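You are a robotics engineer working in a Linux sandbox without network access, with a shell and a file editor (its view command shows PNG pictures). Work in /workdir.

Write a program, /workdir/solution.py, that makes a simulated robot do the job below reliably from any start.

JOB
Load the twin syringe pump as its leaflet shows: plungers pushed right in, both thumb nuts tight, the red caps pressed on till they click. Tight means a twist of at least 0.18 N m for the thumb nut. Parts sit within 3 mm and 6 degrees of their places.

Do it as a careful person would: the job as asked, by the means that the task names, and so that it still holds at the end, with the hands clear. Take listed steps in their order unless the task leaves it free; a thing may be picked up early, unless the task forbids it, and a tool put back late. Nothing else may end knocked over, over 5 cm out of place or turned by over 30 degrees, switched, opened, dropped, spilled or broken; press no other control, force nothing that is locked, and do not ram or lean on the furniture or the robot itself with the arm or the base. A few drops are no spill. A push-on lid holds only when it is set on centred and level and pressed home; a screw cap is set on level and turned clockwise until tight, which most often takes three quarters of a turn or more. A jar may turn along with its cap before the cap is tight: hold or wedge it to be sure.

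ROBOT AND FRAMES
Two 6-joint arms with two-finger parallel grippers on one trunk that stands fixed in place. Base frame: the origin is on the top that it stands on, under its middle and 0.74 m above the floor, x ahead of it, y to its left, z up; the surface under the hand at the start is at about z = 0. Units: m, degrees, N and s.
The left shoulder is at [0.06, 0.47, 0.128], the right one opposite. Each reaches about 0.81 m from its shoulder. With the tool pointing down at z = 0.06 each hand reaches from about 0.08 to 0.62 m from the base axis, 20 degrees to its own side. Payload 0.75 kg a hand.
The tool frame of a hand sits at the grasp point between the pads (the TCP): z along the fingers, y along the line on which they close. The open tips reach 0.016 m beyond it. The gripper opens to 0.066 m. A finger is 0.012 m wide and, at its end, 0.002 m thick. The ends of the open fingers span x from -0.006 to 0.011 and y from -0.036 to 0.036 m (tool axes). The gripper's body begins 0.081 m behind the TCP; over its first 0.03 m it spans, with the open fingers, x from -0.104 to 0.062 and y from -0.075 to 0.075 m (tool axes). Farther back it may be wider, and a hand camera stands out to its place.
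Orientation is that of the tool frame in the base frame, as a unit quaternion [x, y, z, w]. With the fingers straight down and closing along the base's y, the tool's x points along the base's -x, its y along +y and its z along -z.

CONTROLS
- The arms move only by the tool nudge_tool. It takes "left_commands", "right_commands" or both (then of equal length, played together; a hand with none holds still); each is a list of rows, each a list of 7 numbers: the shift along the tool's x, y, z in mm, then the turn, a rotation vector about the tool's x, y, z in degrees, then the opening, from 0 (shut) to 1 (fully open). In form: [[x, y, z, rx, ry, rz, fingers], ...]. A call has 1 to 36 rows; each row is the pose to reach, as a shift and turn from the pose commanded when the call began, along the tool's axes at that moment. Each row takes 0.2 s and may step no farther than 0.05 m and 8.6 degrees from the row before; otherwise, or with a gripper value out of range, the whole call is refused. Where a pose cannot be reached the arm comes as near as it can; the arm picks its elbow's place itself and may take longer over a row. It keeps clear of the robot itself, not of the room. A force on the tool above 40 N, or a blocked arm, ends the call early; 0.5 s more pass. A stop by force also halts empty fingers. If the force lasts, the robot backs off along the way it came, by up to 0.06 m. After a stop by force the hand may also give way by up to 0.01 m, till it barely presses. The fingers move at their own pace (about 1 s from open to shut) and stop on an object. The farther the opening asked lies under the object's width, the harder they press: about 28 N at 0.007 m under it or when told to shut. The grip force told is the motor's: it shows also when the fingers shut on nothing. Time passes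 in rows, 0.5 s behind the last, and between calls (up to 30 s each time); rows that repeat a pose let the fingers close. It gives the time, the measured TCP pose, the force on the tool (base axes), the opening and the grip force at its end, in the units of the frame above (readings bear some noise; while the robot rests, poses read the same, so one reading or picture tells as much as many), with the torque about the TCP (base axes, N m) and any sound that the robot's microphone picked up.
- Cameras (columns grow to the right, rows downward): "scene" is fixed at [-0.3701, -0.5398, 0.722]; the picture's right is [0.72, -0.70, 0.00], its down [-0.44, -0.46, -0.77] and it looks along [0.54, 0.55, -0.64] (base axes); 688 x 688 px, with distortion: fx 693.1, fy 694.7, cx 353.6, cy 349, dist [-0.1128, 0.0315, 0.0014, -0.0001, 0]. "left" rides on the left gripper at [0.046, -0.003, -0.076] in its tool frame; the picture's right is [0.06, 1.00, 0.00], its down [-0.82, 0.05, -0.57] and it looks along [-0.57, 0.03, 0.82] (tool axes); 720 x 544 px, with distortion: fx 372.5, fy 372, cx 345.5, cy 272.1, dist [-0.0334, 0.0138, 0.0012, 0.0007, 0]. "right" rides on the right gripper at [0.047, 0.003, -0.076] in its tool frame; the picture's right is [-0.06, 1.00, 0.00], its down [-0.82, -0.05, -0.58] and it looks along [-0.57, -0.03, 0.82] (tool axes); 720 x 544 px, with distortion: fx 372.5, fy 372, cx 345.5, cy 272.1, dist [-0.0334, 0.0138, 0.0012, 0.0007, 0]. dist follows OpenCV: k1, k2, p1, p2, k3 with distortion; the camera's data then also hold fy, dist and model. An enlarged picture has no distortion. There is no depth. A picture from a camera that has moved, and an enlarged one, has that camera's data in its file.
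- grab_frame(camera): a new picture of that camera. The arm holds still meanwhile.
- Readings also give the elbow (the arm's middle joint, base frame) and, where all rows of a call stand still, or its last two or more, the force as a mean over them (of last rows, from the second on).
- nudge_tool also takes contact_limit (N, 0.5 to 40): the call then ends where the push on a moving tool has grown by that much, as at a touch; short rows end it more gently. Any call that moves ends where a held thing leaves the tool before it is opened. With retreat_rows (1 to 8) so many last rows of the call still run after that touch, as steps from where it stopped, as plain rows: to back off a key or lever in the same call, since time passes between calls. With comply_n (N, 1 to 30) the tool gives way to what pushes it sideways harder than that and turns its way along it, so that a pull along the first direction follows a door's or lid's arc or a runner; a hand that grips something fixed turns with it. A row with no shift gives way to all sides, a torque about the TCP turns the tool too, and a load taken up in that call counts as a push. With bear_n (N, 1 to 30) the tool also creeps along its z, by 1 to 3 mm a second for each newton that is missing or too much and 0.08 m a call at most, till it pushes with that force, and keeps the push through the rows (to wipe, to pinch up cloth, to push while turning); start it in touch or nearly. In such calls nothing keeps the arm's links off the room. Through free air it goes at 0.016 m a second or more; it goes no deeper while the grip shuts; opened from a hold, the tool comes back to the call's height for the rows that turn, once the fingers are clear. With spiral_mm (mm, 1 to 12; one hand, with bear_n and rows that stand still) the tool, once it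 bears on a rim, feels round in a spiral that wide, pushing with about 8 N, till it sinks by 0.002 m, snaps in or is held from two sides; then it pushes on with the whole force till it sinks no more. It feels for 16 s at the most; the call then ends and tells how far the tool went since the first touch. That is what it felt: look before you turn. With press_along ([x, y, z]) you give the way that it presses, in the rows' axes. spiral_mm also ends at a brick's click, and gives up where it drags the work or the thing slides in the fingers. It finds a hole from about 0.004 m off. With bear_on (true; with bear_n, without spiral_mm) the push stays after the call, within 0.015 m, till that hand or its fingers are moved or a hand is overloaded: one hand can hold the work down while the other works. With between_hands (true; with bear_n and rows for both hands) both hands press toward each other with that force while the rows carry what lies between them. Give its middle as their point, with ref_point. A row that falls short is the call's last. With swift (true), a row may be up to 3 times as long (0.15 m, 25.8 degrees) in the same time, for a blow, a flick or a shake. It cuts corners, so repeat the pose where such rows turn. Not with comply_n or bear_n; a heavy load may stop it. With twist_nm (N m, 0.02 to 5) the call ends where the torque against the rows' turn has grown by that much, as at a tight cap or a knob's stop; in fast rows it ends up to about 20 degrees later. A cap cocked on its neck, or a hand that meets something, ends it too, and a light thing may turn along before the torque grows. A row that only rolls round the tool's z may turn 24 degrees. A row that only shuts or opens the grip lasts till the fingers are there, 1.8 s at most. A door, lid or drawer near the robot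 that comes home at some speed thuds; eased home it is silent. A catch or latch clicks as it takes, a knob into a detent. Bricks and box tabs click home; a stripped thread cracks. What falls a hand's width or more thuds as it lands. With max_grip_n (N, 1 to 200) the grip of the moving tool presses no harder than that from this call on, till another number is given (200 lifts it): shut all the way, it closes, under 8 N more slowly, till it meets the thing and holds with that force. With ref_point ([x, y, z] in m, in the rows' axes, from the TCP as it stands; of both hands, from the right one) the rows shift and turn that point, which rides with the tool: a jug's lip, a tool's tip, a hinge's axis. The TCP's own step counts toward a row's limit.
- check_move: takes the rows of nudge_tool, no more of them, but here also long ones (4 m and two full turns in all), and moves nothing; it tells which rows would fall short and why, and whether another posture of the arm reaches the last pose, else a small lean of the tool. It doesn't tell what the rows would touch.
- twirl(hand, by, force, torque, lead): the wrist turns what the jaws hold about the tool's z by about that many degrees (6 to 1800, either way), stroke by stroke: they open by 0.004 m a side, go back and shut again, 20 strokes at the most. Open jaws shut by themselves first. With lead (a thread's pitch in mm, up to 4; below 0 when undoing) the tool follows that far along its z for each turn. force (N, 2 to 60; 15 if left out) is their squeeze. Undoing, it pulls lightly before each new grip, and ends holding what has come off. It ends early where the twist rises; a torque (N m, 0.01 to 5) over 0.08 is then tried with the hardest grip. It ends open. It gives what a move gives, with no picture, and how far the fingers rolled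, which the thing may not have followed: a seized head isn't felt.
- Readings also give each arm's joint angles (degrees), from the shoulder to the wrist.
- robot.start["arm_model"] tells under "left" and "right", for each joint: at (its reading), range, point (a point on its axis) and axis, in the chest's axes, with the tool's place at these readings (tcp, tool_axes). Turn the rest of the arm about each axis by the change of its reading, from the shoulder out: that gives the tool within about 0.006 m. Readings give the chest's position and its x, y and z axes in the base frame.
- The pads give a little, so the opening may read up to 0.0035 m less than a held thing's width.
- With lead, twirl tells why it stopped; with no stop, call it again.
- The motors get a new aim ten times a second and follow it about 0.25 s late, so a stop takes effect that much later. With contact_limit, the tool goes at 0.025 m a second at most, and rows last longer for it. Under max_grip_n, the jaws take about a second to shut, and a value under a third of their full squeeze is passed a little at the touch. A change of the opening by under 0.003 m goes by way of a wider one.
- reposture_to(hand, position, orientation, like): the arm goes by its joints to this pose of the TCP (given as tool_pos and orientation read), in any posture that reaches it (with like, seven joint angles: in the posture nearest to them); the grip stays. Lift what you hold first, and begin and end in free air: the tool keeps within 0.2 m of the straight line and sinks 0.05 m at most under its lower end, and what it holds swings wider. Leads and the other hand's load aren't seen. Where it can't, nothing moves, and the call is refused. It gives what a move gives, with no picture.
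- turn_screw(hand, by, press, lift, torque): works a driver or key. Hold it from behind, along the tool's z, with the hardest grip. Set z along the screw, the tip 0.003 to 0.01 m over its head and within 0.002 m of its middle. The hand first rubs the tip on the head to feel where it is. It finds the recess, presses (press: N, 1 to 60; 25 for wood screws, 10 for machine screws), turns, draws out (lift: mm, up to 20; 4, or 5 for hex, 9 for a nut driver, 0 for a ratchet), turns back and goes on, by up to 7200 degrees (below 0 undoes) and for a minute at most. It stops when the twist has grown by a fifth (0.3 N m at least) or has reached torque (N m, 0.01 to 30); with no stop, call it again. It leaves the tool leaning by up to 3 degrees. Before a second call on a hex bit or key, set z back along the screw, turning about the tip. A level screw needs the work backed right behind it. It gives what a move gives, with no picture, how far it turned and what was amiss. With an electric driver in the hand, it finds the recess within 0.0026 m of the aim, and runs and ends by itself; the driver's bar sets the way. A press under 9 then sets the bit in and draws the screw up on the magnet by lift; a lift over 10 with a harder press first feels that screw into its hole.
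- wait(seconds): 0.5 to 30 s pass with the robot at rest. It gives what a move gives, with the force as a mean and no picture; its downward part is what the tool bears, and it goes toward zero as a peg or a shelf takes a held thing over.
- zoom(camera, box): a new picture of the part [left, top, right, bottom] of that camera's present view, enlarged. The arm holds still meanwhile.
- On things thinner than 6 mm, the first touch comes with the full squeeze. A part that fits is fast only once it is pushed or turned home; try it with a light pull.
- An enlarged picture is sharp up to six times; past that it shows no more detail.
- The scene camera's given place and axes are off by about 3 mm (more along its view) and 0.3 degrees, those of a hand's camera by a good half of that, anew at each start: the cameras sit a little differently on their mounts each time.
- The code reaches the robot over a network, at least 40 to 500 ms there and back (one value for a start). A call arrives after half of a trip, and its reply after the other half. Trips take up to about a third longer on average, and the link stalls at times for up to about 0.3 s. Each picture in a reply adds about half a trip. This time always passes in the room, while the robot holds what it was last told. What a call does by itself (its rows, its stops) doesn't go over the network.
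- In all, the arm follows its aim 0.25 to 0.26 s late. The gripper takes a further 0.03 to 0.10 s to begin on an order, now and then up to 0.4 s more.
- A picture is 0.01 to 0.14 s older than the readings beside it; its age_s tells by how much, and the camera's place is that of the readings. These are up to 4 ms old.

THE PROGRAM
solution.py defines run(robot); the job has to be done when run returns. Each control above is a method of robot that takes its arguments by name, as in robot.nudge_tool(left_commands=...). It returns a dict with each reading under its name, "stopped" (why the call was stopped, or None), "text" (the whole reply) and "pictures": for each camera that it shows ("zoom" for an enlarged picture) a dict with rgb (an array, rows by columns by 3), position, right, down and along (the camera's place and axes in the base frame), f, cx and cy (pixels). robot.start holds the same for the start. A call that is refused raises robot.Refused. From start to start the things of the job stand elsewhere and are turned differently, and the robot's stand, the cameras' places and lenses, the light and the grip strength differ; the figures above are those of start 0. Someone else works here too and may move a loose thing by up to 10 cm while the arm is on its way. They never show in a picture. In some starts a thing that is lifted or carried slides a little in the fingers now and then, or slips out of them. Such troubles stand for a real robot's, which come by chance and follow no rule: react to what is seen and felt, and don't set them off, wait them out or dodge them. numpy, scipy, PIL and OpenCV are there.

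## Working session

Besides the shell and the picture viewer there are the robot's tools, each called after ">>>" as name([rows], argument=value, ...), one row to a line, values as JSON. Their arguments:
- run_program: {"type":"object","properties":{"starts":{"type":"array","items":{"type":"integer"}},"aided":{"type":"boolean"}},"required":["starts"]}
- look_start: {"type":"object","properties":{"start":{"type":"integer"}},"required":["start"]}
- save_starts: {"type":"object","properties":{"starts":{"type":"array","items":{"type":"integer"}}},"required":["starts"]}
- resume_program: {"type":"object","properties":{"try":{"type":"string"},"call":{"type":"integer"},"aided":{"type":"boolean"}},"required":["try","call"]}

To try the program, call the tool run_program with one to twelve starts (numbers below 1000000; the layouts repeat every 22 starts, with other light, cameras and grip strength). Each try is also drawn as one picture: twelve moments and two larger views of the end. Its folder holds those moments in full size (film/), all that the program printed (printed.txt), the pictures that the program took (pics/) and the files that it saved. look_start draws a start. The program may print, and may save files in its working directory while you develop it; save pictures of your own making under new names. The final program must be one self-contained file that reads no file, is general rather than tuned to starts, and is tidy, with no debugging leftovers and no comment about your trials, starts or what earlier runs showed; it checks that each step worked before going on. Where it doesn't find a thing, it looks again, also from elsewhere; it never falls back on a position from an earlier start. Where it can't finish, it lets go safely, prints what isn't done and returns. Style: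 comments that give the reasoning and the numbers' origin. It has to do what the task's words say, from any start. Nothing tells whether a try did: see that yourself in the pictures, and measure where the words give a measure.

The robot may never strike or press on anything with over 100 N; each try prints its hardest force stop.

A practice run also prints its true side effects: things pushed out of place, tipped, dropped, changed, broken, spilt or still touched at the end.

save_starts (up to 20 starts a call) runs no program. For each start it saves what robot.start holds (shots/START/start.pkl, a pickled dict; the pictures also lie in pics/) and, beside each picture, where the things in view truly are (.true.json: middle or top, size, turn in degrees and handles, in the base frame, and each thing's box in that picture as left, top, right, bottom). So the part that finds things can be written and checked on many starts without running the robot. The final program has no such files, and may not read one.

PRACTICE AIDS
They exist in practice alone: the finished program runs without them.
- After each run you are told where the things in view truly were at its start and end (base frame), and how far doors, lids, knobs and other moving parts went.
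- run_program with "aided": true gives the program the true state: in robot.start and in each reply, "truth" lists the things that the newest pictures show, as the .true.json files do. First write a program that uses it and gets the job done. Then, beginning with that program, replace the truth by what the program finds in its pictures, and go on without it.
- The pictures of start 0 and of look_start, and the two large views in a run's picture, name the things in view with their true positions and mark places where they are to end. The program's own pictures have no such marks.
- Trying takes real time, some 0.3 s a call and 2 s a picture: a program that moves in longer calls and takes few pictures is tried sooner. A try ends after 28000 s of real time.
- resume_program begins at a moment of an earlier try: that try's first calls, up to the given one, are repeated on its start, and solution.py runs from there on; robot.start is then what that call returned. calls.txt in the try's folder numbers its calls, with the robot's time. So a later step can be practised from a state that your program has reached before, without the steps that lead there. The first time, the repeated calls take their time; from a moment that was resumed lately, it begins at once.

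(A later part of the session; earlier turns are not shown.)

>>> run_program(starts=[0])

```text
start 0: the program ran to its end; ended at 9 s after 9 calls; force stops 0; side effects: none; picture: runs/003_start0/film.png
truly, at the start (base frame, m): syringe pump middle [0.18, 0.12, 0.056], turned -90.0 degrees; syringe barrel middle [0.08, -0.114, 0.029], turned -95.0 degrees; plunger middle [0.185, -0.116, 0.029], turned -94.0 degrees; syringe barrel middle [0.13, -0.113, 0.029], turned -93.0 degrees; plunger middle [0.235, -0.116, 0.029], turned -78.0 degrees; clamp bar middle [-0.011, -0.247, 0.005], turned -135.0 degrees; pusher yoke middle [0.332, -0.216, 0.017], turned 94.0 degrees; tip cap middle [0.08, -0.225, 0.029], turned 0.0 degrees; thumb nut middle [0.161, -0.234, 0.017], turned -99.0 degrees; tip cap middle [0.125, -0.225, 0.029], turned 0.0 degrees; thumb nut middle [0.256, -0.271, 0.017], turned 79.0 degrees; green collection tube middle [0.399, -0.552, 0.043], turned -90.0 degrees; red collection tube middle [0.355, -0.552, 0.043], turned -90.0 degrees; vacuum gauge middle [0.449, -0.552, 0.03], turned -90.0 degrees; blue collection tube middle [0.311, -0.552, 0.043], turned -90.0 degrees; extraction cartridge middle [0.399, -0.6, 0.043], turned -90.0 degrees
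truly, at the end (base frame, m): syringe pump middle [0.18, 0.12, 0.056], turned -90.0 degrees; syringe barrel middle [0.08, -0.114, 0.029], turned -95.0 degrees; plunger middle [0.185, -0.116, 0.029], turned -94.0 degrees; syringe barrel middle [0.13, -0.113, 0.029], turned -93.0 degrees; plunger middle [0.235, -0.116, 0.029], turned -78.0 degrees; clamp bar middle [-0.011, -0.247, 0.005], turned -135.0 degrees; pusher yoke middle [0.332, -0.216, 0.017], turned 94.0 degrees; tip cap middle [0.08, -0.225, 0.029], turned 0.0 degrees; thumb nut middle [0.161, -0.234, 0.017], turned -99.0 degrees; tip cap middle [0.125, -0.225, 0.029], turned 0.0 degrees; thumb nut middle [0.256, -0.271, 0.017], turned 79.0 degrees; parts board middle [0.16, -0.205, 0.013], turned -90.0 degrees; syringe pump leaflet middle [0.445, 0.084, 0.133], turned -98.0 degrees
pening: 0.0661
left_finger_force: 0.0
left_joint angles: [-0.4, -3.3, 0.0, 86.2, 0.2, 98.3, -0.4]
left_elbow: [0.1018, 0.4696, 0.4298]
right_tool_pos: [0.1709, -0.1214, 0.1882]
right_orientation: [-0.703, 0.711, -0.003, -0.002]
right_force: [1.1, 1.8, 4.1]
right_ft_torque: [-0.08, 0.11, -0.07]
right_opening: 0.0661
right_finger_force: 0.0
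right_joint angles: [72.5, 1.9, 0.0, 95.4, -0.2, 83.1, -16.9]
right_elbow: [0.0829, -0.404, 0.4257]
right joints allow a turn about the tool's z of: [190.0, -150.0]
chest position: [-0.0, 0.0, 0.128]
chest axes: [[1.0, 0.0, 0.0], [0.0, 1.0, 0.0], [0.0, 0.0, 1.0]]
## nudge 1.55 [] ['left_mean force', 'right_mean force', "right joints allow a turn about the tool's z of"]
time_s: 7.3
left_tool_pos: [0.3958, 0.4717, 0.2688]
left_orientation: [0.0, 1.0, -0.002, -0.009]
left_force: [0.3, -0.6, 0.6]
left_mean force: [0.49, -0.53, 0.18]
left_ft_torque: [0.03, 0.02, 0.03]
left_opening: 0.0661
left_finger_force: 0.1
left_joint angles: [-0.4, -3.3, 0.0, 86.2, 0.2, 98.3, -0.4]
left_elbow: [0.1018, 0.4696, 0.4298]
right_tool_pos: [0.1706, -0.1213, 0.1868]
right_orientation: [-0.705, 0.709, -0.002, -0.004]
right_force: [-0.1, 0.1, 3.1]
right_mean force: [0.28, 0.35, 3.03]
right_ft_torque: [0.06, 0.06, -0.12]
right_opening: 0.0
right_finger_force: 19.4
right_joint angles: [72.5, 2.0, 0.0, 95.5, -0.1, 83.0, -17.3]
right_elbow: [0.0788, -0.4025, 0.4282]
right joints allow a turn about the tool's z of: [190.0, -150.0]
chest position: [-0.0, 0.0, 0.128]
chest axes: [[1.0, 0.0, 0.0], [0.0, 1.0, 0.0], [0.0, 0.0, 1.0]]
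## twirl 1.36 [] ['left_mean force', 'right_mean force', 'fingers rolled', 'strokes']
time_s: 9.4
left_tool_pos: [0.3958, 0.4717, 0.2688]
left_orientation: [0.0, 1.0, -0.002, -0.009]
left_force: [1.4, -0.8, 0.2]
left_mean force: [0.37, -0.7, 0.26]
left_ft_torque: [0.06, 0.01, 0.07]
left_opening: 0.0661
left_finger_force: 0.1
left_joint angles: [-0.4, -3.3, 0.0, 86.2, 0.2, 98.3, -0.4]
left_elbow: [0.1018, 0.4696, 0.4298]
right_tool_pos: [0.1705, -0.1215, 0.1865]
right_orientation: [-0.705, 0.709, -0.003, -0.004]
right_force: [0.2, -0.4, 0.7]
right_mean force: [0.03, -0.45, 2.15]
right_ft_torque: [0.05, 0.03, -0.12]
right_opening: 0.0
right_finger_force: 19.3
right_joint angles: [72.5, 2.1, 0.0, 95.5, -0.1, 83.0, -17.3]
right_elbow: [0.0788, -0.4025, 0.4282]
chest position: [-0.0, 0.0, 0.128]
chest axes: [[1.0, 0.0, 0.0], [0.0, 1.0, 0.0], [0.0, 0.0, 1.0]]
fingers rolled: 0.0
strokes: 0
stopped: the jaws are shut, and hold nothing
```

```bash
cd /workdir; grep -v '^left_\|^chest\|elbow' runs/003_start0/printed.txt | cut -c1-900 | head -90; ls runs/003_start0 runs/003_start0/pics; cat runs/003_start0/calls.txt
```

```text
/workdir/runs/003_start0 ['.link', 'solution.py', 'printed.txt', 'pics'] 2 ['Refused', 'start']
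## nudge 0.55 [] ["right joints allow a turn about the tool's z of"]
time_s: 0.8
right_tool_pos: [0.3746, -0.3816, 0.2743]
right_orientation: [-0.002, 1.0, -0.004, -0.01]
right_force: [10.1, 1.4, 5.1]
right_ft_torque: [-0.08, 0.06, 0.09]
right_opening: 0.0661
right_finger_force: 0.0
right_joint angles: [15.8, -4.8, 0.0, 86.8, -0.1, 99.3, 15.6]
right joints allow a turn about the tool's z of: [160.0, -190.0]
## wait 0.75 [] ['left_mean force', 'right_mean force']
time_s: 2.4
right_tool_pos: [0.3738, -0.3816, 0.2739]
right_orientation: [-0.002, 1.0, -0.004, -0.01]
right_force: [9.3, 2.1, 5.1]
right_mean force: [9.29, 1.63, 4.79]
right_ft_torque: [-0.08, 0.09, 0.09]
right_opening: 0.0661
right_finger_force: 0.1
right_joint angles: [15.8, -4.9, 0.0, 87.0, -0.1, 99.3, 15.6]
## check 0.29 [] ['right hand would fall short']
right hand would fall short: row 2 (row 2: joint 5 at its end (1 is at the shoulder); short by 0.307 m and 0.0 degrees; no clear posture reaches the last pose from here)
## repost 1.04 [] []
time_s: 4.4
right_tool_pos: [0.1709, -0.121, 0.198]
right_orientation: [-0.703, 0.711, -0.002, -0.001]
right_force: [0.3, 0.2, 3.8]
right_ft_torque: [-0.07, 0.1, -0.11]
right_opening: 0.0661
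right_finger_force: 0.1
right_joint angles: [72.5, 1.8, 0.0, 93.7, -0.2, 84.9, -16.9]
## grab 1.8 ['right'] ['taken']
taken
{'position': array([ 0.1671, -0.1668,  0.2729]), 'right': array([-0.9973,  0.0722, -0.0039]), 'down': array([0.057 , 0.8187, 0.5714]), 'along': array([ 0.0444,  0.5697, -0.8206]), 'f': 372.5, 'cx': 345.5, 'cy': 272.1, 'fy': 372.0, 'dist': array([-0.0334,  0.0138,  0.0012,  0.0007,  0.    ]), 'model': 'radial', 'age_s': 0.024}
## zoom 1.43 ['zoom'] ['2.37 times; it has an f, cx and cy of its own']
2.37 times; it has an f, cx and cy of its own
{'position': array([ 0.1672, -0.1668,  0.2729]), 'right': array([-0.9973,  0.0722, -0.004 ]), 'down': array([0.0569, 0.8188, 0.5713]), 'along': array([ 0.0445,  0.5696, -0.8207]), 'f': 883.5, 'cx': 349.5, 'cy': 447.0, 'age_s': 0.017} (546, 720, 3)
## nudge 0.66 [] ["right joints allow a turn about the tool's z of"]
time_s: 5.7
right_tool_pos: [0.1709, -0.1214, 0.1882]
right_orientation: [-0.703, 0.711, -0.003, -0.002]
right_force: [1.1, 1.8, 4.1]
right_ft_torque: [-0.08, 0.11, -0.07]
right_opening: 0.0661
right_finger_force: 0.0
right_joint angles: [72.5, 1.9, 0.0, 95.4, -0.2, 83.1, -16.9]
right joints allow a turn about the tool's z of: [190.0, -150.0]
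## nudge 1.55 [] ['left_mean force', 'right_mean force', "right joints allow a turn about the tool's z of"]
time_s: 7.3
right_tool_pos: [0.1706, -0.1213, 0.1868]
right_orientation: [-0.705, 0.709, -0.002, -0.004]
right_force: [-0.1, 0.1, 3.1]
right_mean force: [0.28, 0.35, 3.03]
right_ft_torque: [0.06, 0.06, -0.12]
right_opening: 0.0
right_finger_force: 19.4
right_joint angles: [72.5, 2.0, 0.0, 95.5, -0.1, 83.0, -17.3]
right joints allow a turn about the tool's z of: [190.0, -150.0]
## twirl 1.36 [] ['left_mean force', 'right_mean force', 'fingers rolled', 'strokes']
time_s: 9.4
right_tool_pos: [0.1705, -0.1215, 0.1865]
right_orientation: [-0.705, 0.709, -0.003, -0.004]
right_force: [0.2, -0.4, 0.7]
right_mean force: [0.03, -0.45, 2.15]
right_ft_torque: [0.05, 0.03, -0.12]
right_opening: 0.0
right_finger_force: 19.3
right_joint angles: [72.5, 2.1, 0.0, 95.5, -0.1, 83.0, -17.3]
fingers rolled: 0.0
strokes: 0
stopped: the jaws are shut, and hold nothing
runs/003_start0:
calls.txt
film
film.png
pics
printed.txt
solution.py

runs/003_start0/pics:
000_left.json
000_left.png
000_right.json
000_right.png
000_scene.json
000_scene.png
005_right.json
005_right.png
006_zoom.json
006_zoom.png
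1 0.8 s nudge_tool
2 2.4 s wait
3 2.5 s check_move
4 4.4 s reposture_to
5 4.5 s grab_frame
6 4.6 s zoom
7 5.7 s nudge_tool
8 7.3 s nudge_tool
9 9.4 s twirl
```

View /workdir/runs/003_start0/pics/001_right.png

```text
The path /workdir/runs/003_start0/pics/001_right.png does not exist. Please provide a valid path.
```

View /workdir/runs/003_start0/pics/005_right.png

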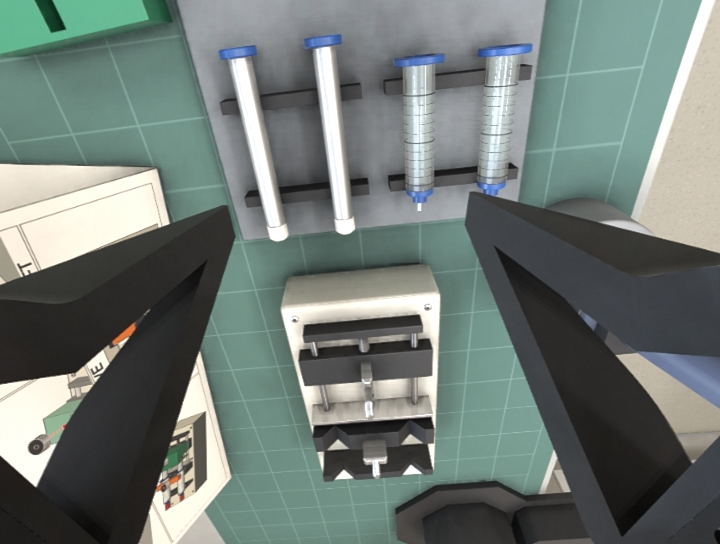

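View /workdir/runs/003_start0/pics/006_zoom.png

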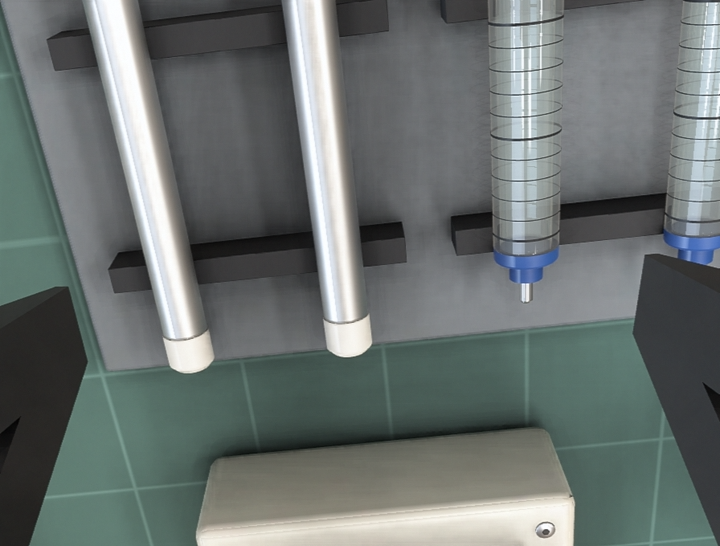

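```bash
cd /workdir; cat > dev/kin.py <<'EOF'
import numpy as np
from scipy.spatial.transform import Rotation as Rot
def rot(axis, deg):
    return Rot.from_rotvec(np.radians(deg)*np.asarray(axis,float)).as_matrix()
X,Y,Z=np.eye(3)
def frame(R=np.eye(3),p=(0,0,0)):
    T=np.eye(4); T[:3,:3]=R; T[:3,3]=p; return T
def inv(T):
    return frame(T[:3,:3].T,-T[:3,:3].T@T[:3,3])
SIDE={'left':1.,'right':-1.}
L1=np.hypot(.06,.3); A1=np.degrees(np.arctan2(.06,.3)); L2=.3; L3=.2
def fk(hand,q):
    s=-SIDE[hand]
    R=rot(Z,s*q[0]); p=np.array([.06,-s*.47,.128])
    R=R@rot(Y,q[1]); p=p+R@[.06,0,.3]
    R=R@rot(Y,q[2]); p=p+R@[0,0,L2]
    R=R@rot(Z,s*q[3])@rot(Y,q[4])@rot(Z,s*q[5])
    return frame(R,p+R@[0,0,L3])
def ik(hand,T):
    s=-SIDE[hand]
    w=T[:3,3]-L3*T[:3,2]-[.06,-s*.47,.128]
    r=np.hypot(w[0],w[1]); d=np.linalg.norm(w)
    c=(d*d-L1*L1-L2*L2)/(2*L1*L2)
    if abs(c)>1: return None
    bend=np.arccos(c)
    yaw=np.degrees(np.arctan2(w[1],w[0]))
    up=np.degrees(np.arctan2(r,w[2])-np.arctan2(L2*np.sin(bend),L1+L2*c))
    q1=up-A1; q2=np.degrees(bend)+A1
    W=(rot(Z,yaw)@rot(Y,q1+q2)).T@T[:3,:3]
    a,b,c=Rot.from_matrix(W).as_euler('ZYZ',degrees=True)
    return np.array([s*yaw,q1,q2,s*a,b,s*c])
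def pose(r,h):
    return frame(Rot.from_quat(r[h+'_orientation']).as_matrix(),r[h+'_tool_pos'])
def joints(r,h):
    return np.delete(np.array(r[h+'_joint angles']),2)
def tool(p,yaw,pitch=0,roll=0):
    """yaw: direction the camera looks toward (deg); pitch: fingers lean that way"""
    return frame(rot(Z,yaw)@rot(X,roll)@rot(Y,180-pitch),p)
class Arm:
    def __init__(s,robot,hand):
        s.robot=robot; s.hand=hand; s.cmd=pose(robot.start,hand); s.r=robot.start; s.grip=1.
    def rows(s,Ts,**k):
        for i in range(0,len(Ts),36):
            rows=[]
            for T in Ts[i:i+36]:
                D=inv(s.cmd)@T
                rows.append([*map(float,D[:3,3]*1000),*map(float,Rot.from_matrix(D[:3,:3]).as_rotvec(degrees=True)),float(s.grip)])
            s.r=s.robot.nudge_tool(**{s.hand+'_commands':rows},**k); s.cmd=T
            if s.r['stopped']: print('stopped',s.r['stopped']); s.cmd=pose(s.r,s.hand); break
        return s.r
    def path(s,A,B,step=.03,turn=7.):
        qa,qb=ik(s.hand,A),ik(s.hand,B)
        n=1
        while True:
            Ts=[fk(s.hand,qa+(qb-qa)*t) for t in np.linspace(0,1,n+1)]
            ok=all(np.linalg.norm((inv(a)@b)[:3,3])<step and np.degrees(Rot.from_matrix((inv(a)@b)[:3,:3]).magnitude())<turn for a,b in zip(Ts,Ts[1:]))
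            if ok: return Ts[1:]
            n+=1
    def go(s,*Ts,hold=1,**k):
        out=[]; A=s.cmd
        for B in Ts:
            out+=s.path(A,B); A=B
        return s.rows(out+[out[-1]]*hold,**k)
EOF
cat > /tmp/t.py <<'EOF'
import sys,pickle; sys.path.insert(0,'/workdir/dev')
from kin import *
np.set_printoptions(precision=4,suppress=True)
for s in (0,2,5,7):
    r=pickle.load(open(f'/workdir/shots/{s}/start.pkl','rb'))
    for h in SIDE:
        q=joints(r,h); print(h,q,ik(h,pose(r,h)), (fk(h,q)-pose(r,h))[:3,3])
        p=r['pictures'][h]
        C=frame(np.array([p['right'],p['down'],p['along']]).T,p['position'])
        print((inv(pose(r,h))@C)[:3].T.ravel(), p['f'],p['cx'],p['cy'],p['dist'],p['rgb'].shape)
    p=r['pictures']['scene'];print(p['f'],p['cx'],p['cy'],p['dist'],p['rgb'].shape)
for h,T in [('right',tool([.18,-.02,.2],90)),('right',tool([.18,.04,.17],90)),('left',tool([.18,.25,.18],-90)),('left',tool([.13,.13,.16],0)),('left',tool([.25,.13,.16],180))]:
    print(h,ik(h,T))
EOF
python3 /tmp/t.py
```

```text
left [-0.3 -3.3 86.2  0.  98.3 -0.4] [-0.3547 -3.5036 86.3303 -0.0065 98.2046 -0.3556] [ 0.0005 -0.0003 -0.0005]
[ 0.0601  0.9982 -0.0013 -0.8156  0.0484 -0.5767 -0.5755  0.0358  0.817
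  0.0468 -0.0031 -0.0763] 372.5 345.5 272.1 [-0.0334  0.0138  0.0012  0.0007  0.    ] (544, 720, 3)
right [15.1 -1.8 83.1 -0.1 99.8 14.9] [15.1898 -1.7497 83.0128 -0.1769 99.8518 14.9321] [-0.0001 -0.0003 -0.0001]
[-0.0612  0.9982 -0.0029 -0.8148 -0.0515 -0.5774 -0.5764 -0.0331  0.8165
  0.0473  0.0028 -0.0748] 372.5 345.5 272.1 [-0.0334  0.0138  0.0012  0.0007  0.    ] (544, 720, 3)
693.1 353.6 349.0 [-0.1128  0.0315  0.0014 -0.0001  0.    ] (688, 688, 3)
left [ -0.2 -19.1  91.    0.  109.   -0.2] [ -0.2368 -19.2688  91.0516  -0.0027 109.0194  -0.1231] [ 0.0007 -0.0002 -0.0005]
[ 0.0587  0.9983 -0.0017 -0.8175  0.0472 -0.574  -0.5729  0.0351  0.8189
  0.0454 -0.0031 -0.0763] 372.5 345.5 272.1 [-0.0334  0.0138  0.0012  0.0007  0.    ] (544, 720, 3)
right [ 48.9  -5.   76.1   0.  109.9  48.5] [ 48.9044  -5.0909  76.1395  -0.1047 109.9321  48.5258] [ 0.0001  0.0006 -0.0003]
[-0.0602  0.9981 -0.0014 -0.8176 -0.0501 -0.5735 -0.5725 -0.0335  0.8192
  0.0461  0.0021 -0.0744] 372.5 345.5 272.1 [-0.0334  0.0138  0.0012  0.0007  0.    ] (544, 720, 3)
619.7 353.6 349.0 [-0.1128  0.0315  0.0014 -0.0001  0.    ] (688, 688, 3)
left [51.3 13.7 70.9  0.1 96.6 50.9] [51.3042 13.6394 70.9163  0.0496 96.6614 50.9657] [ 0.0001 -0.0004 -0.0004]
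[ 0.0597  0.9983  0.0016 -0.8166  0.0498 -0.5752 -0.5743  0.0331  0.818
  0.0474 -0.0029 -0.0765] 372.5 345.5 272.1 [-0.0334  0.0138  0.0012  0.0007  0.    ] (544, 720, 3)
right [49.9  4.6 83.1  0.2 93.6 49.5] [49.883   4.5112 83.1383  0.1797 93.5552 49.4339] [-0.0001  0.0002 -0.0004]
[-0.0602  0.9982  0.0013 -0.8163 -0.0484 -0.5758 -0.5746 -0.0356  0.8177
  0.0471  0.0034 -0.0747] 372.5 345.5 272.1 [-0.0334  0.0138  0.0012  0.0007  0.    ] (544, 720, 3)
831.9 353.6 349.0 [-0.1128  0.0315  0.0014 -0.0001  0.    ] (688, 688, 3)
left [ 63.8  44.   20.3   0.1 117.   63.3] [ 63.83    43.8256  20.5242   0.0042 116.9313  63.3735] [ 0.0001 -0.0003 -0.0005]
[ 0.0579  0.9984 -0.0003 -0.8172  0.0473 -0.5744 -0.5734  0.0335  0.8186
  0.0468 -0.0032 -0.0765] 372.5 345.5 272.1 [-0.0334  0.0138  0.0012  0.0007  0.    ] (544, 720, 3)
right [ 13.4  -4.   81.9  -0.2 103.2  13.3] [ 13.4587  -4.0814  81.8694  -0.2397 103.2098  13.2914] [ 0.0002 -0.0002 -0.0006]
[-0.0622  0.9981 -0.0015 -0.8165 -0.0518 -0.5749 -0.574  -0.0346  0.8181
  0.0472  0.0026 -0.0747] 372.5 345.5 272.1 [-0.0334  0.0138  0.0012  0.0007  0.    ] (544, 720, 3)
573.5 353.6 349.0 [-0.1128  0.0315  0.0014 -0.0001  0.    ] (688, 688, 3)
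right [ 75.0686  21.5733  65.5459   0.      92.8807 -14.9314]
right [ 76.7595  36.3335  46.7986   0.      96.8679 -13.2405]
left [ 61.3895 -19.7876 119.4976   0.      80.29   -28.6105]
left [ 78.3664  -0.9235 104.2065  -0.      76.717   78.3664]
left [  60.8025    6.8377   94.4505    0.       78.7119 -119.1975]
```

```bash
cd /workdir; cat > solution.py <<'EOF'
import sys,pickle,time; sys.path.insert(0,'/workdir/dev')
from kin import *
LOG=[]
def run(robot):
    L,R=Arm(robot,'left'),Arm(robot,'right')
    def zoom_scene(p,half=58):
        c=robot.start['pictures']['scene']
        v=np.array([c['right'],c['down'],c['along']])@(np.array(p)-c['position']); x=v[:2]/v[2]
        x=x*(1+c['dist'][0]*(x@x)); u=c['f']*x+[c['cx'],c['cy']]
        z=robot.zoom(camera='scene',box=[int(u[0]-half),int(u[1]-half),int(u[0]+half),int(u[1]+half)])
        LOG.append(('scene',z['pictures']['zoom'],None,None))
    def look(A,T,zooms=()):
        r=A.go(T,hold=2)
        g=robot.grab_frame(camera=A.hand)
        LOG.append((A.hand,g['pictures'][A.hand],{k:v for k,v in r.items() if k!='pictures'},A.cmd))
        for b in zooms:
            g=robot.zoom(camera=A.hand,box=list(b))
            LOG.append((A.hand,g['pictures']['zoom'],{k:v for k,v in r.items() if k!='pictures'},A.cmd))
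    for p in ([.18,.18,.07],[.18,.06,.07],[.105,-.114,.03],[.21,-.114,.03],[.13,-.225,.03]): zoom_scene(p)
    C=[(200,120,520,362)]
    L.go(tool([.2,.4,.28],0))
    look(L,tool([.18,.2,.19],-90),C)
    look(L,tool([.18,.24,.14],-90),C)
    look(L,tool([.18,.12,.16],-90),C)
    look(L,tool([.13,.16,.16],0),C)
    look(L,tool([.13,.08,.16],0),C)
    look(L,tool([.07,.16,.12],0),C)
    look(L,tool([.07,.085,.13],0,10),C)
    L.go(tool([.2,.15,.22],-90))
    look(L,tool([.24,.15,.16],180),C)
    look(L,tool([.24,.07,.16],180),C)
    L.go(tool([.2,.15,.25],-90),tool([.25,.45,.25],-30))
    R.go(tool([.2,-.2,.28],60))
    look(R,tool([.18,-.03,.16],90),C)
    look(R,tool([.18,.04,.15],90),C)
    look(R,tool([.18,.09,.15],90,15),C)
    look(R,tool([.105,-.14,.10],90),C)
    look(R,tool([.21,-.14,.10],90),C)
    look(R,tool([.13,-.25,.08],90),C)
    look(R,tool([.13,-.225,.08],0),C)
    look(R,tool([.16,-.12,.1],0),C)
    look(R,tool([.29,-.216,.09],0),C)
    look(R,tool([.332,-.27,.08],90),C)
    R.go(tool([.3,-.2,.15],0))
    look(R,tool([.332,-.16,.08],-90),C)
    R.go(tool([.3,-.2,.15],0),tool([.2,-.2,.15],90))
    look(R,tool([.03,-.247,.08],180),C)
    R.go(tool([.2,-.2,.2],90))
    for g in (.75,.5,.3,.15,0):
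        R.grip=g
        look(R,tool([.25,-.25,.2],90))
    pickle.dump(LOG,open('log.pkl','wb'))
EOF
```

```text
(no output)
```

>>> run_program(starts=[7,8])

```text
start 7: the program ran to its end; ended at 98 s after 85 calls; force stops 0; side effects: none; picture: runs/004_start7/film.png
truly, at the start (base frame, m): syringe pump middle [0.18, 0.12, 0.056], turned -90.0 degrees; syringe barrel middle [0.08, -0.114, 0.029], turned -95.0 degrees; plunger middle [0.185, -0.117, 0.029], turned -94.0 degrees; syringe barrel middle [0.13, -0.114, 0.029], turned -93.0 degrees; plunger middle [0.235, -0.117, 0.029], turned -77.0 degrees; clamp bar middle [-0.01, -0.246, 0.005], turned -59.0 degrees; pusher yoke middle [0.33, -0.188, 0.017], turned 88.0 degrees; tip cap middle [0.08, -0.225, 0.029], turned 0.0 degrees; thumb nut middle [0.185, -0.225, 0.017], turned 90.0 degrees; tip cap middle [0.125, -0.225, 0.029], turned 0.0 degrees; thumb nut middle [0.259, -0.26, 0.017], turned 108.0 degrees; syringe pump leaflet middle [0.436, 0.156, 0.133], turned -90.0 degrees; green collection tube middle [0.399, -0.552, 0.043], turned -90.0 degrees; red collection tube middle [0.355, -0.552, 0.043], turned -90.0 degrees; vacuum gauge middle [0.449, -0.552, 0.03], turned -90.0 degrees; blue collection tube middle [0.311, -0.552, 0.043], turned -90.0 degrees
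truly, at the end (base frame, m): syringe pump middle [0.18, 0.12, 0.056], turned -90.0 degrees; syringe barrel middle [0.08, -0.114, 0.029], turned -95.0 degrees; plunger middle [0.185, -0.117, 0.029], turned -94.0 degrees; syringe barrel middle [0.13, -0.114, 0.029], turned -93.0 degrees; plunger middle [0.235, -0.117, 0.029], turned -77.0 degrees; clamp bar middle [-0.01, -0.246, 0.005], turned -59.0 degrees; pusher yoke middle [0.33, -0.188, 0.017], turned 88.0 degrees; tip cap middle [0.08, -0.225, 0.029], turned 0.0 degrees; thumb nut middle [0.185, -0.225, 0.017], turned 90.0 degrees; tip cap middle [0.125, -0.225, 0.029], turned 0.0 degrees; thumb nut middle [0.259, -0.26, 0.017], turned 108.0 degrees; parts board middle [0.16, -0.205, 0.013], turned -90.0 degrees; yellow collection tube middle [0.267, -0.552, 0.043], turned -90.0 degrees; blue collection tube middle [0.311, -0.552, 0.043], turned -90.0 degrees; red collection tube middle [0.355, -0.552, 0.043], turned -90.0 degrees; green collection tube middle [0.399, -0.552, 0.043], turned -90.0 degrees

start 8: the program ran to its end; ended at 125 s after 85 calls; force stops 0; side effects: none; picture: runs/004_start8/film.png
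truly, at the start (base frame, m): syringe pump middle [0.18, 0.12, 0.056], turned -90.0 degrees; syringe barrel middle [0.08, -0.114, 0.029], turned -94.0 degrees; plunger middle [0.185, -0.117, 0.029], turned -93.0 degrees; syringe barrel middle [0.13, -0.114, 0.029], turned -93.0 degrees; plunger middle [0.235, -0.116, 0.029], turned -75.0 degrees; clamp bar middle [0.097, -0.34, 0.015], turned 96.0 degrees; pusher yoke middle [0.24, -0.417, 0.022], turned 179.0 degrees; tip cap middle [0.08, -0.225, 0.029], turned 0.0 degrees; thumb nut middle [0.167, -0.217, 0.017], turned -65.0 degrees; tip cap middle [0.125, -0.225, 0.029], turned 0.0 degrees; thumb nut middle [0.28, -0.325, 0.009], turned 28.0 degrees; green collection tube middle [0.399, -0.552, 0.043], turned -90.0 degrees; red collection tube middle [0.355, -0.552, 0.043], turned -90.0 degrees; vacuum gauge middle [0.449, -0.552, 0.03], turned -90.0 degrees; extraction cartridge middle [0.399, -0.6, 0.043], turned -90.0 degrees; blue collection tube middle [0.311, -0.552, 0.043], turned -90.0 degrees
truly, at the end (base frame, m): syringe pump middle [0.18, 0.12, 0.056], turned -90.0 degrees; syringe barrel middle [0.08, -0.114, 0.029], turned -94.0 degrees; plunger middle [0.185, -0.117, 0.029], turned -93.0 degrees; syringe barrel middle [0.13, -0.114, 0.029], turned -93.0 degrees; plunger middle [0.235, -0.116, 0.029], turned -75.0 degrees; clamp bar middle [0.097, -0.34, 0.015], turned 96.0 degrees; pusher yoke middle [0.24, -0.417, 0.022], turned 179.0 degrees; tip cap middle [0.08, -0.225, 0.029], turned 0.0 degrees; thumb nut middle [0.167, -0.217, 0.017], turned -65.0 degrees; tip cap middle [0.125, -0.225, 0.029], turned 0.0 degrees; thumb nut middle [0.28, -0.325, 0.009], turned 28.0 degrees; parts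 board middle [0.16, -0.205, 0.013], turned -90.0 degrees; blue collection tube middle [0.311, -0.552, 0.043], turned -90.0 degrees; red collection tube middle [0.355, -0.552, 0.043], turned -90.0 degrees; green collection tube middle [0.399, -0.552, 0.043], turned -90.0 degrees; extraction cartridge middle [0.269, -0.599, 0.043], turned -90.0 degrees
```

```bash
cd /workdir; ls -l --time-style=full-iso runs/004_start7/pics | sed -n '2p;8p;$p'; ls -l --time-style=full-iso runs/004_start8/pics | sed -n '2p;8p;$p'; cat > dev/sheet.py <<'EOF'
import sys,pickle,cv2,numpy as np
def sheet(ims,cols,path,scale=1.,labels=None):
    ims=[cv2.resize(i,None,fx=scale,fy=scale,interpolation=cv2.INTER_AREA) if scale!=1 else i.copy() for i in ims]
    h=max(i.shape[0] for i in ims); w=max(i.shape[1] for i in ims)
    rows=(len(ims)+cols-1)//cols
    W=np.zeros((h*rows,w*cols,3),np.uint8)
    for k,i in enumerate(ims):
        i=np.ascontiguousarray(i)
        if labels: cv2.putText(i,str(labels[k]),(5,20),0,.6,(255,255,0),2)
        W[k//cols*h:k//cols*h+i.shape[0],k%cols*w:k%cols*w+i.shape[1]]=i
    cv2.imwrite(path,W[...,::-1])
if __name__=='__main__':
    L=pickle.load(open(sys.argv[1]+'/log.pkl','rb'))
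    idx=eval(sys.argv[2]); sheet([L[i][1]['rgb'] for i in idx],int(sys.argv[3]),'/tmp/a.png',float(sys.argv[4]) if len(sys.argv)>4 else 1,list(idx))
EOF
python3 dev/sheet.py runs/004_start7 "range(5,23,2)" 3 0.9
```

```text
-rw-r--r-- 1 agent agent    275 1970-01-01 00:00:00.000000000 +0000 000_left.json
-rw-r--r-- 1 agent agent    201 1970-01-01 00:00:00.000000000 +0000 001_zoom.json
-rw-r--r-- 1 agent agent 414597 1970-01-01 00:00:00.000000000 +0000 099_right.png
-rw-r--r-- 1 agent agent    272 1970-01-01 00:00:00.000000000 +0000 000_left.json
-rw-r--r-- 1 agent agent    201 1970-01-01 00:00:00.000000000 +0000 001_zoom.json
-rw-r--r-- 1 agent agent 433202 1970-01-01 00:00:00.000000000 +0000 103_right.png
```

View /tmp/a.png

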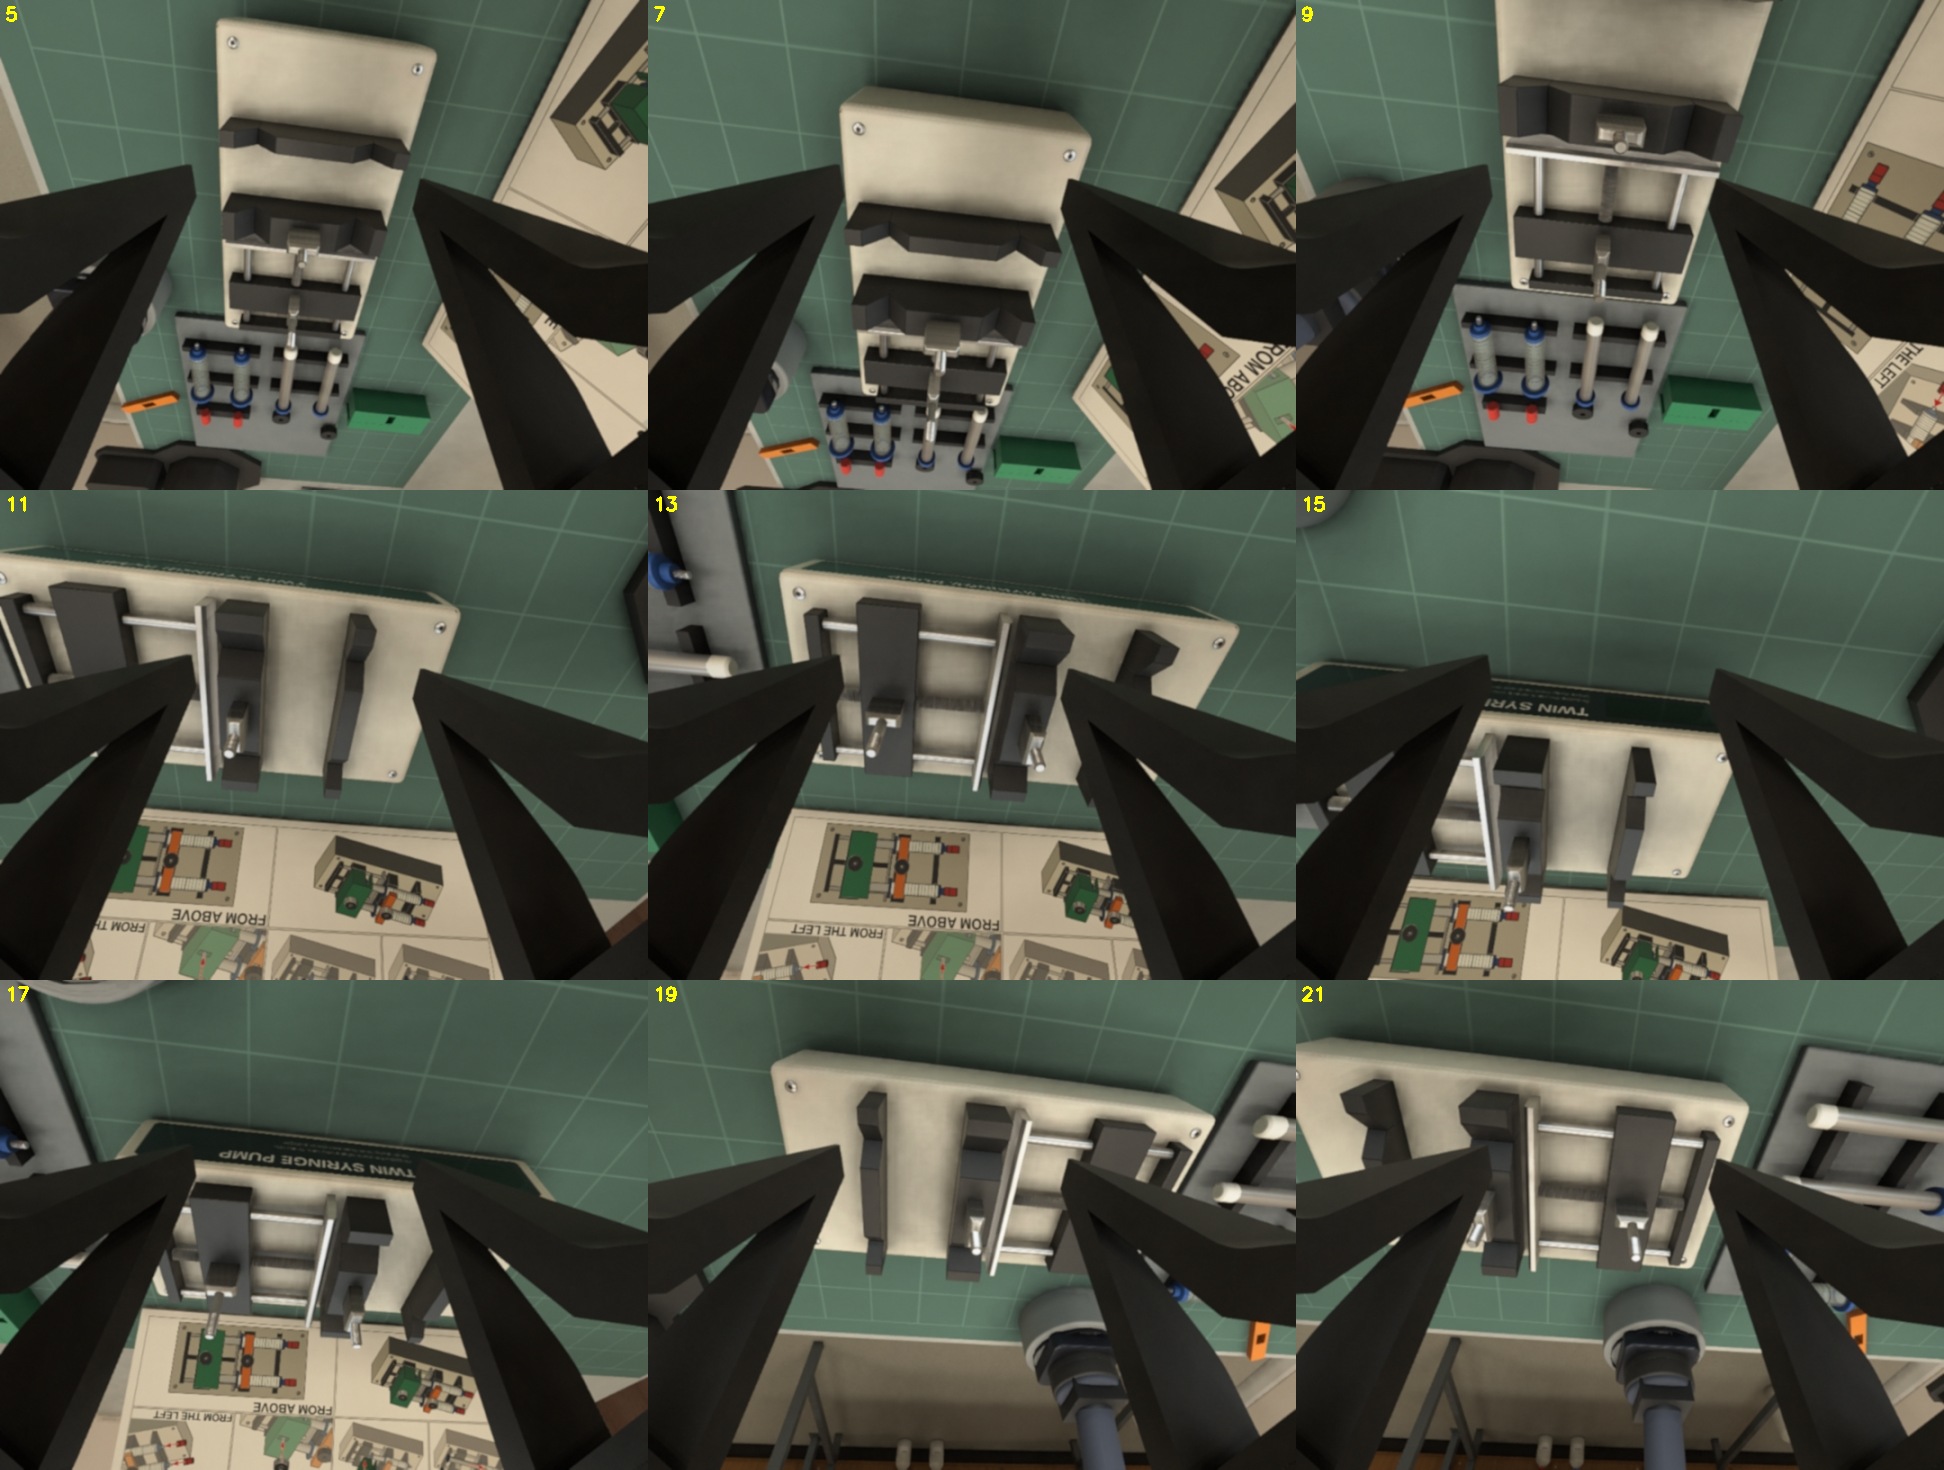

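```bash
cd /workdir; python3 dev/sheet.py runs/004_start7 "[30,32,34,36,37,39,41,42,44]" 3 0.9; cp /tmp/a.png /tmp/b.png;  python3 dev/sheet.py runs/004_start8 "[0,1,8,24,26,12,14,16,18]" 3 0.9
```

```text
(no output)
```

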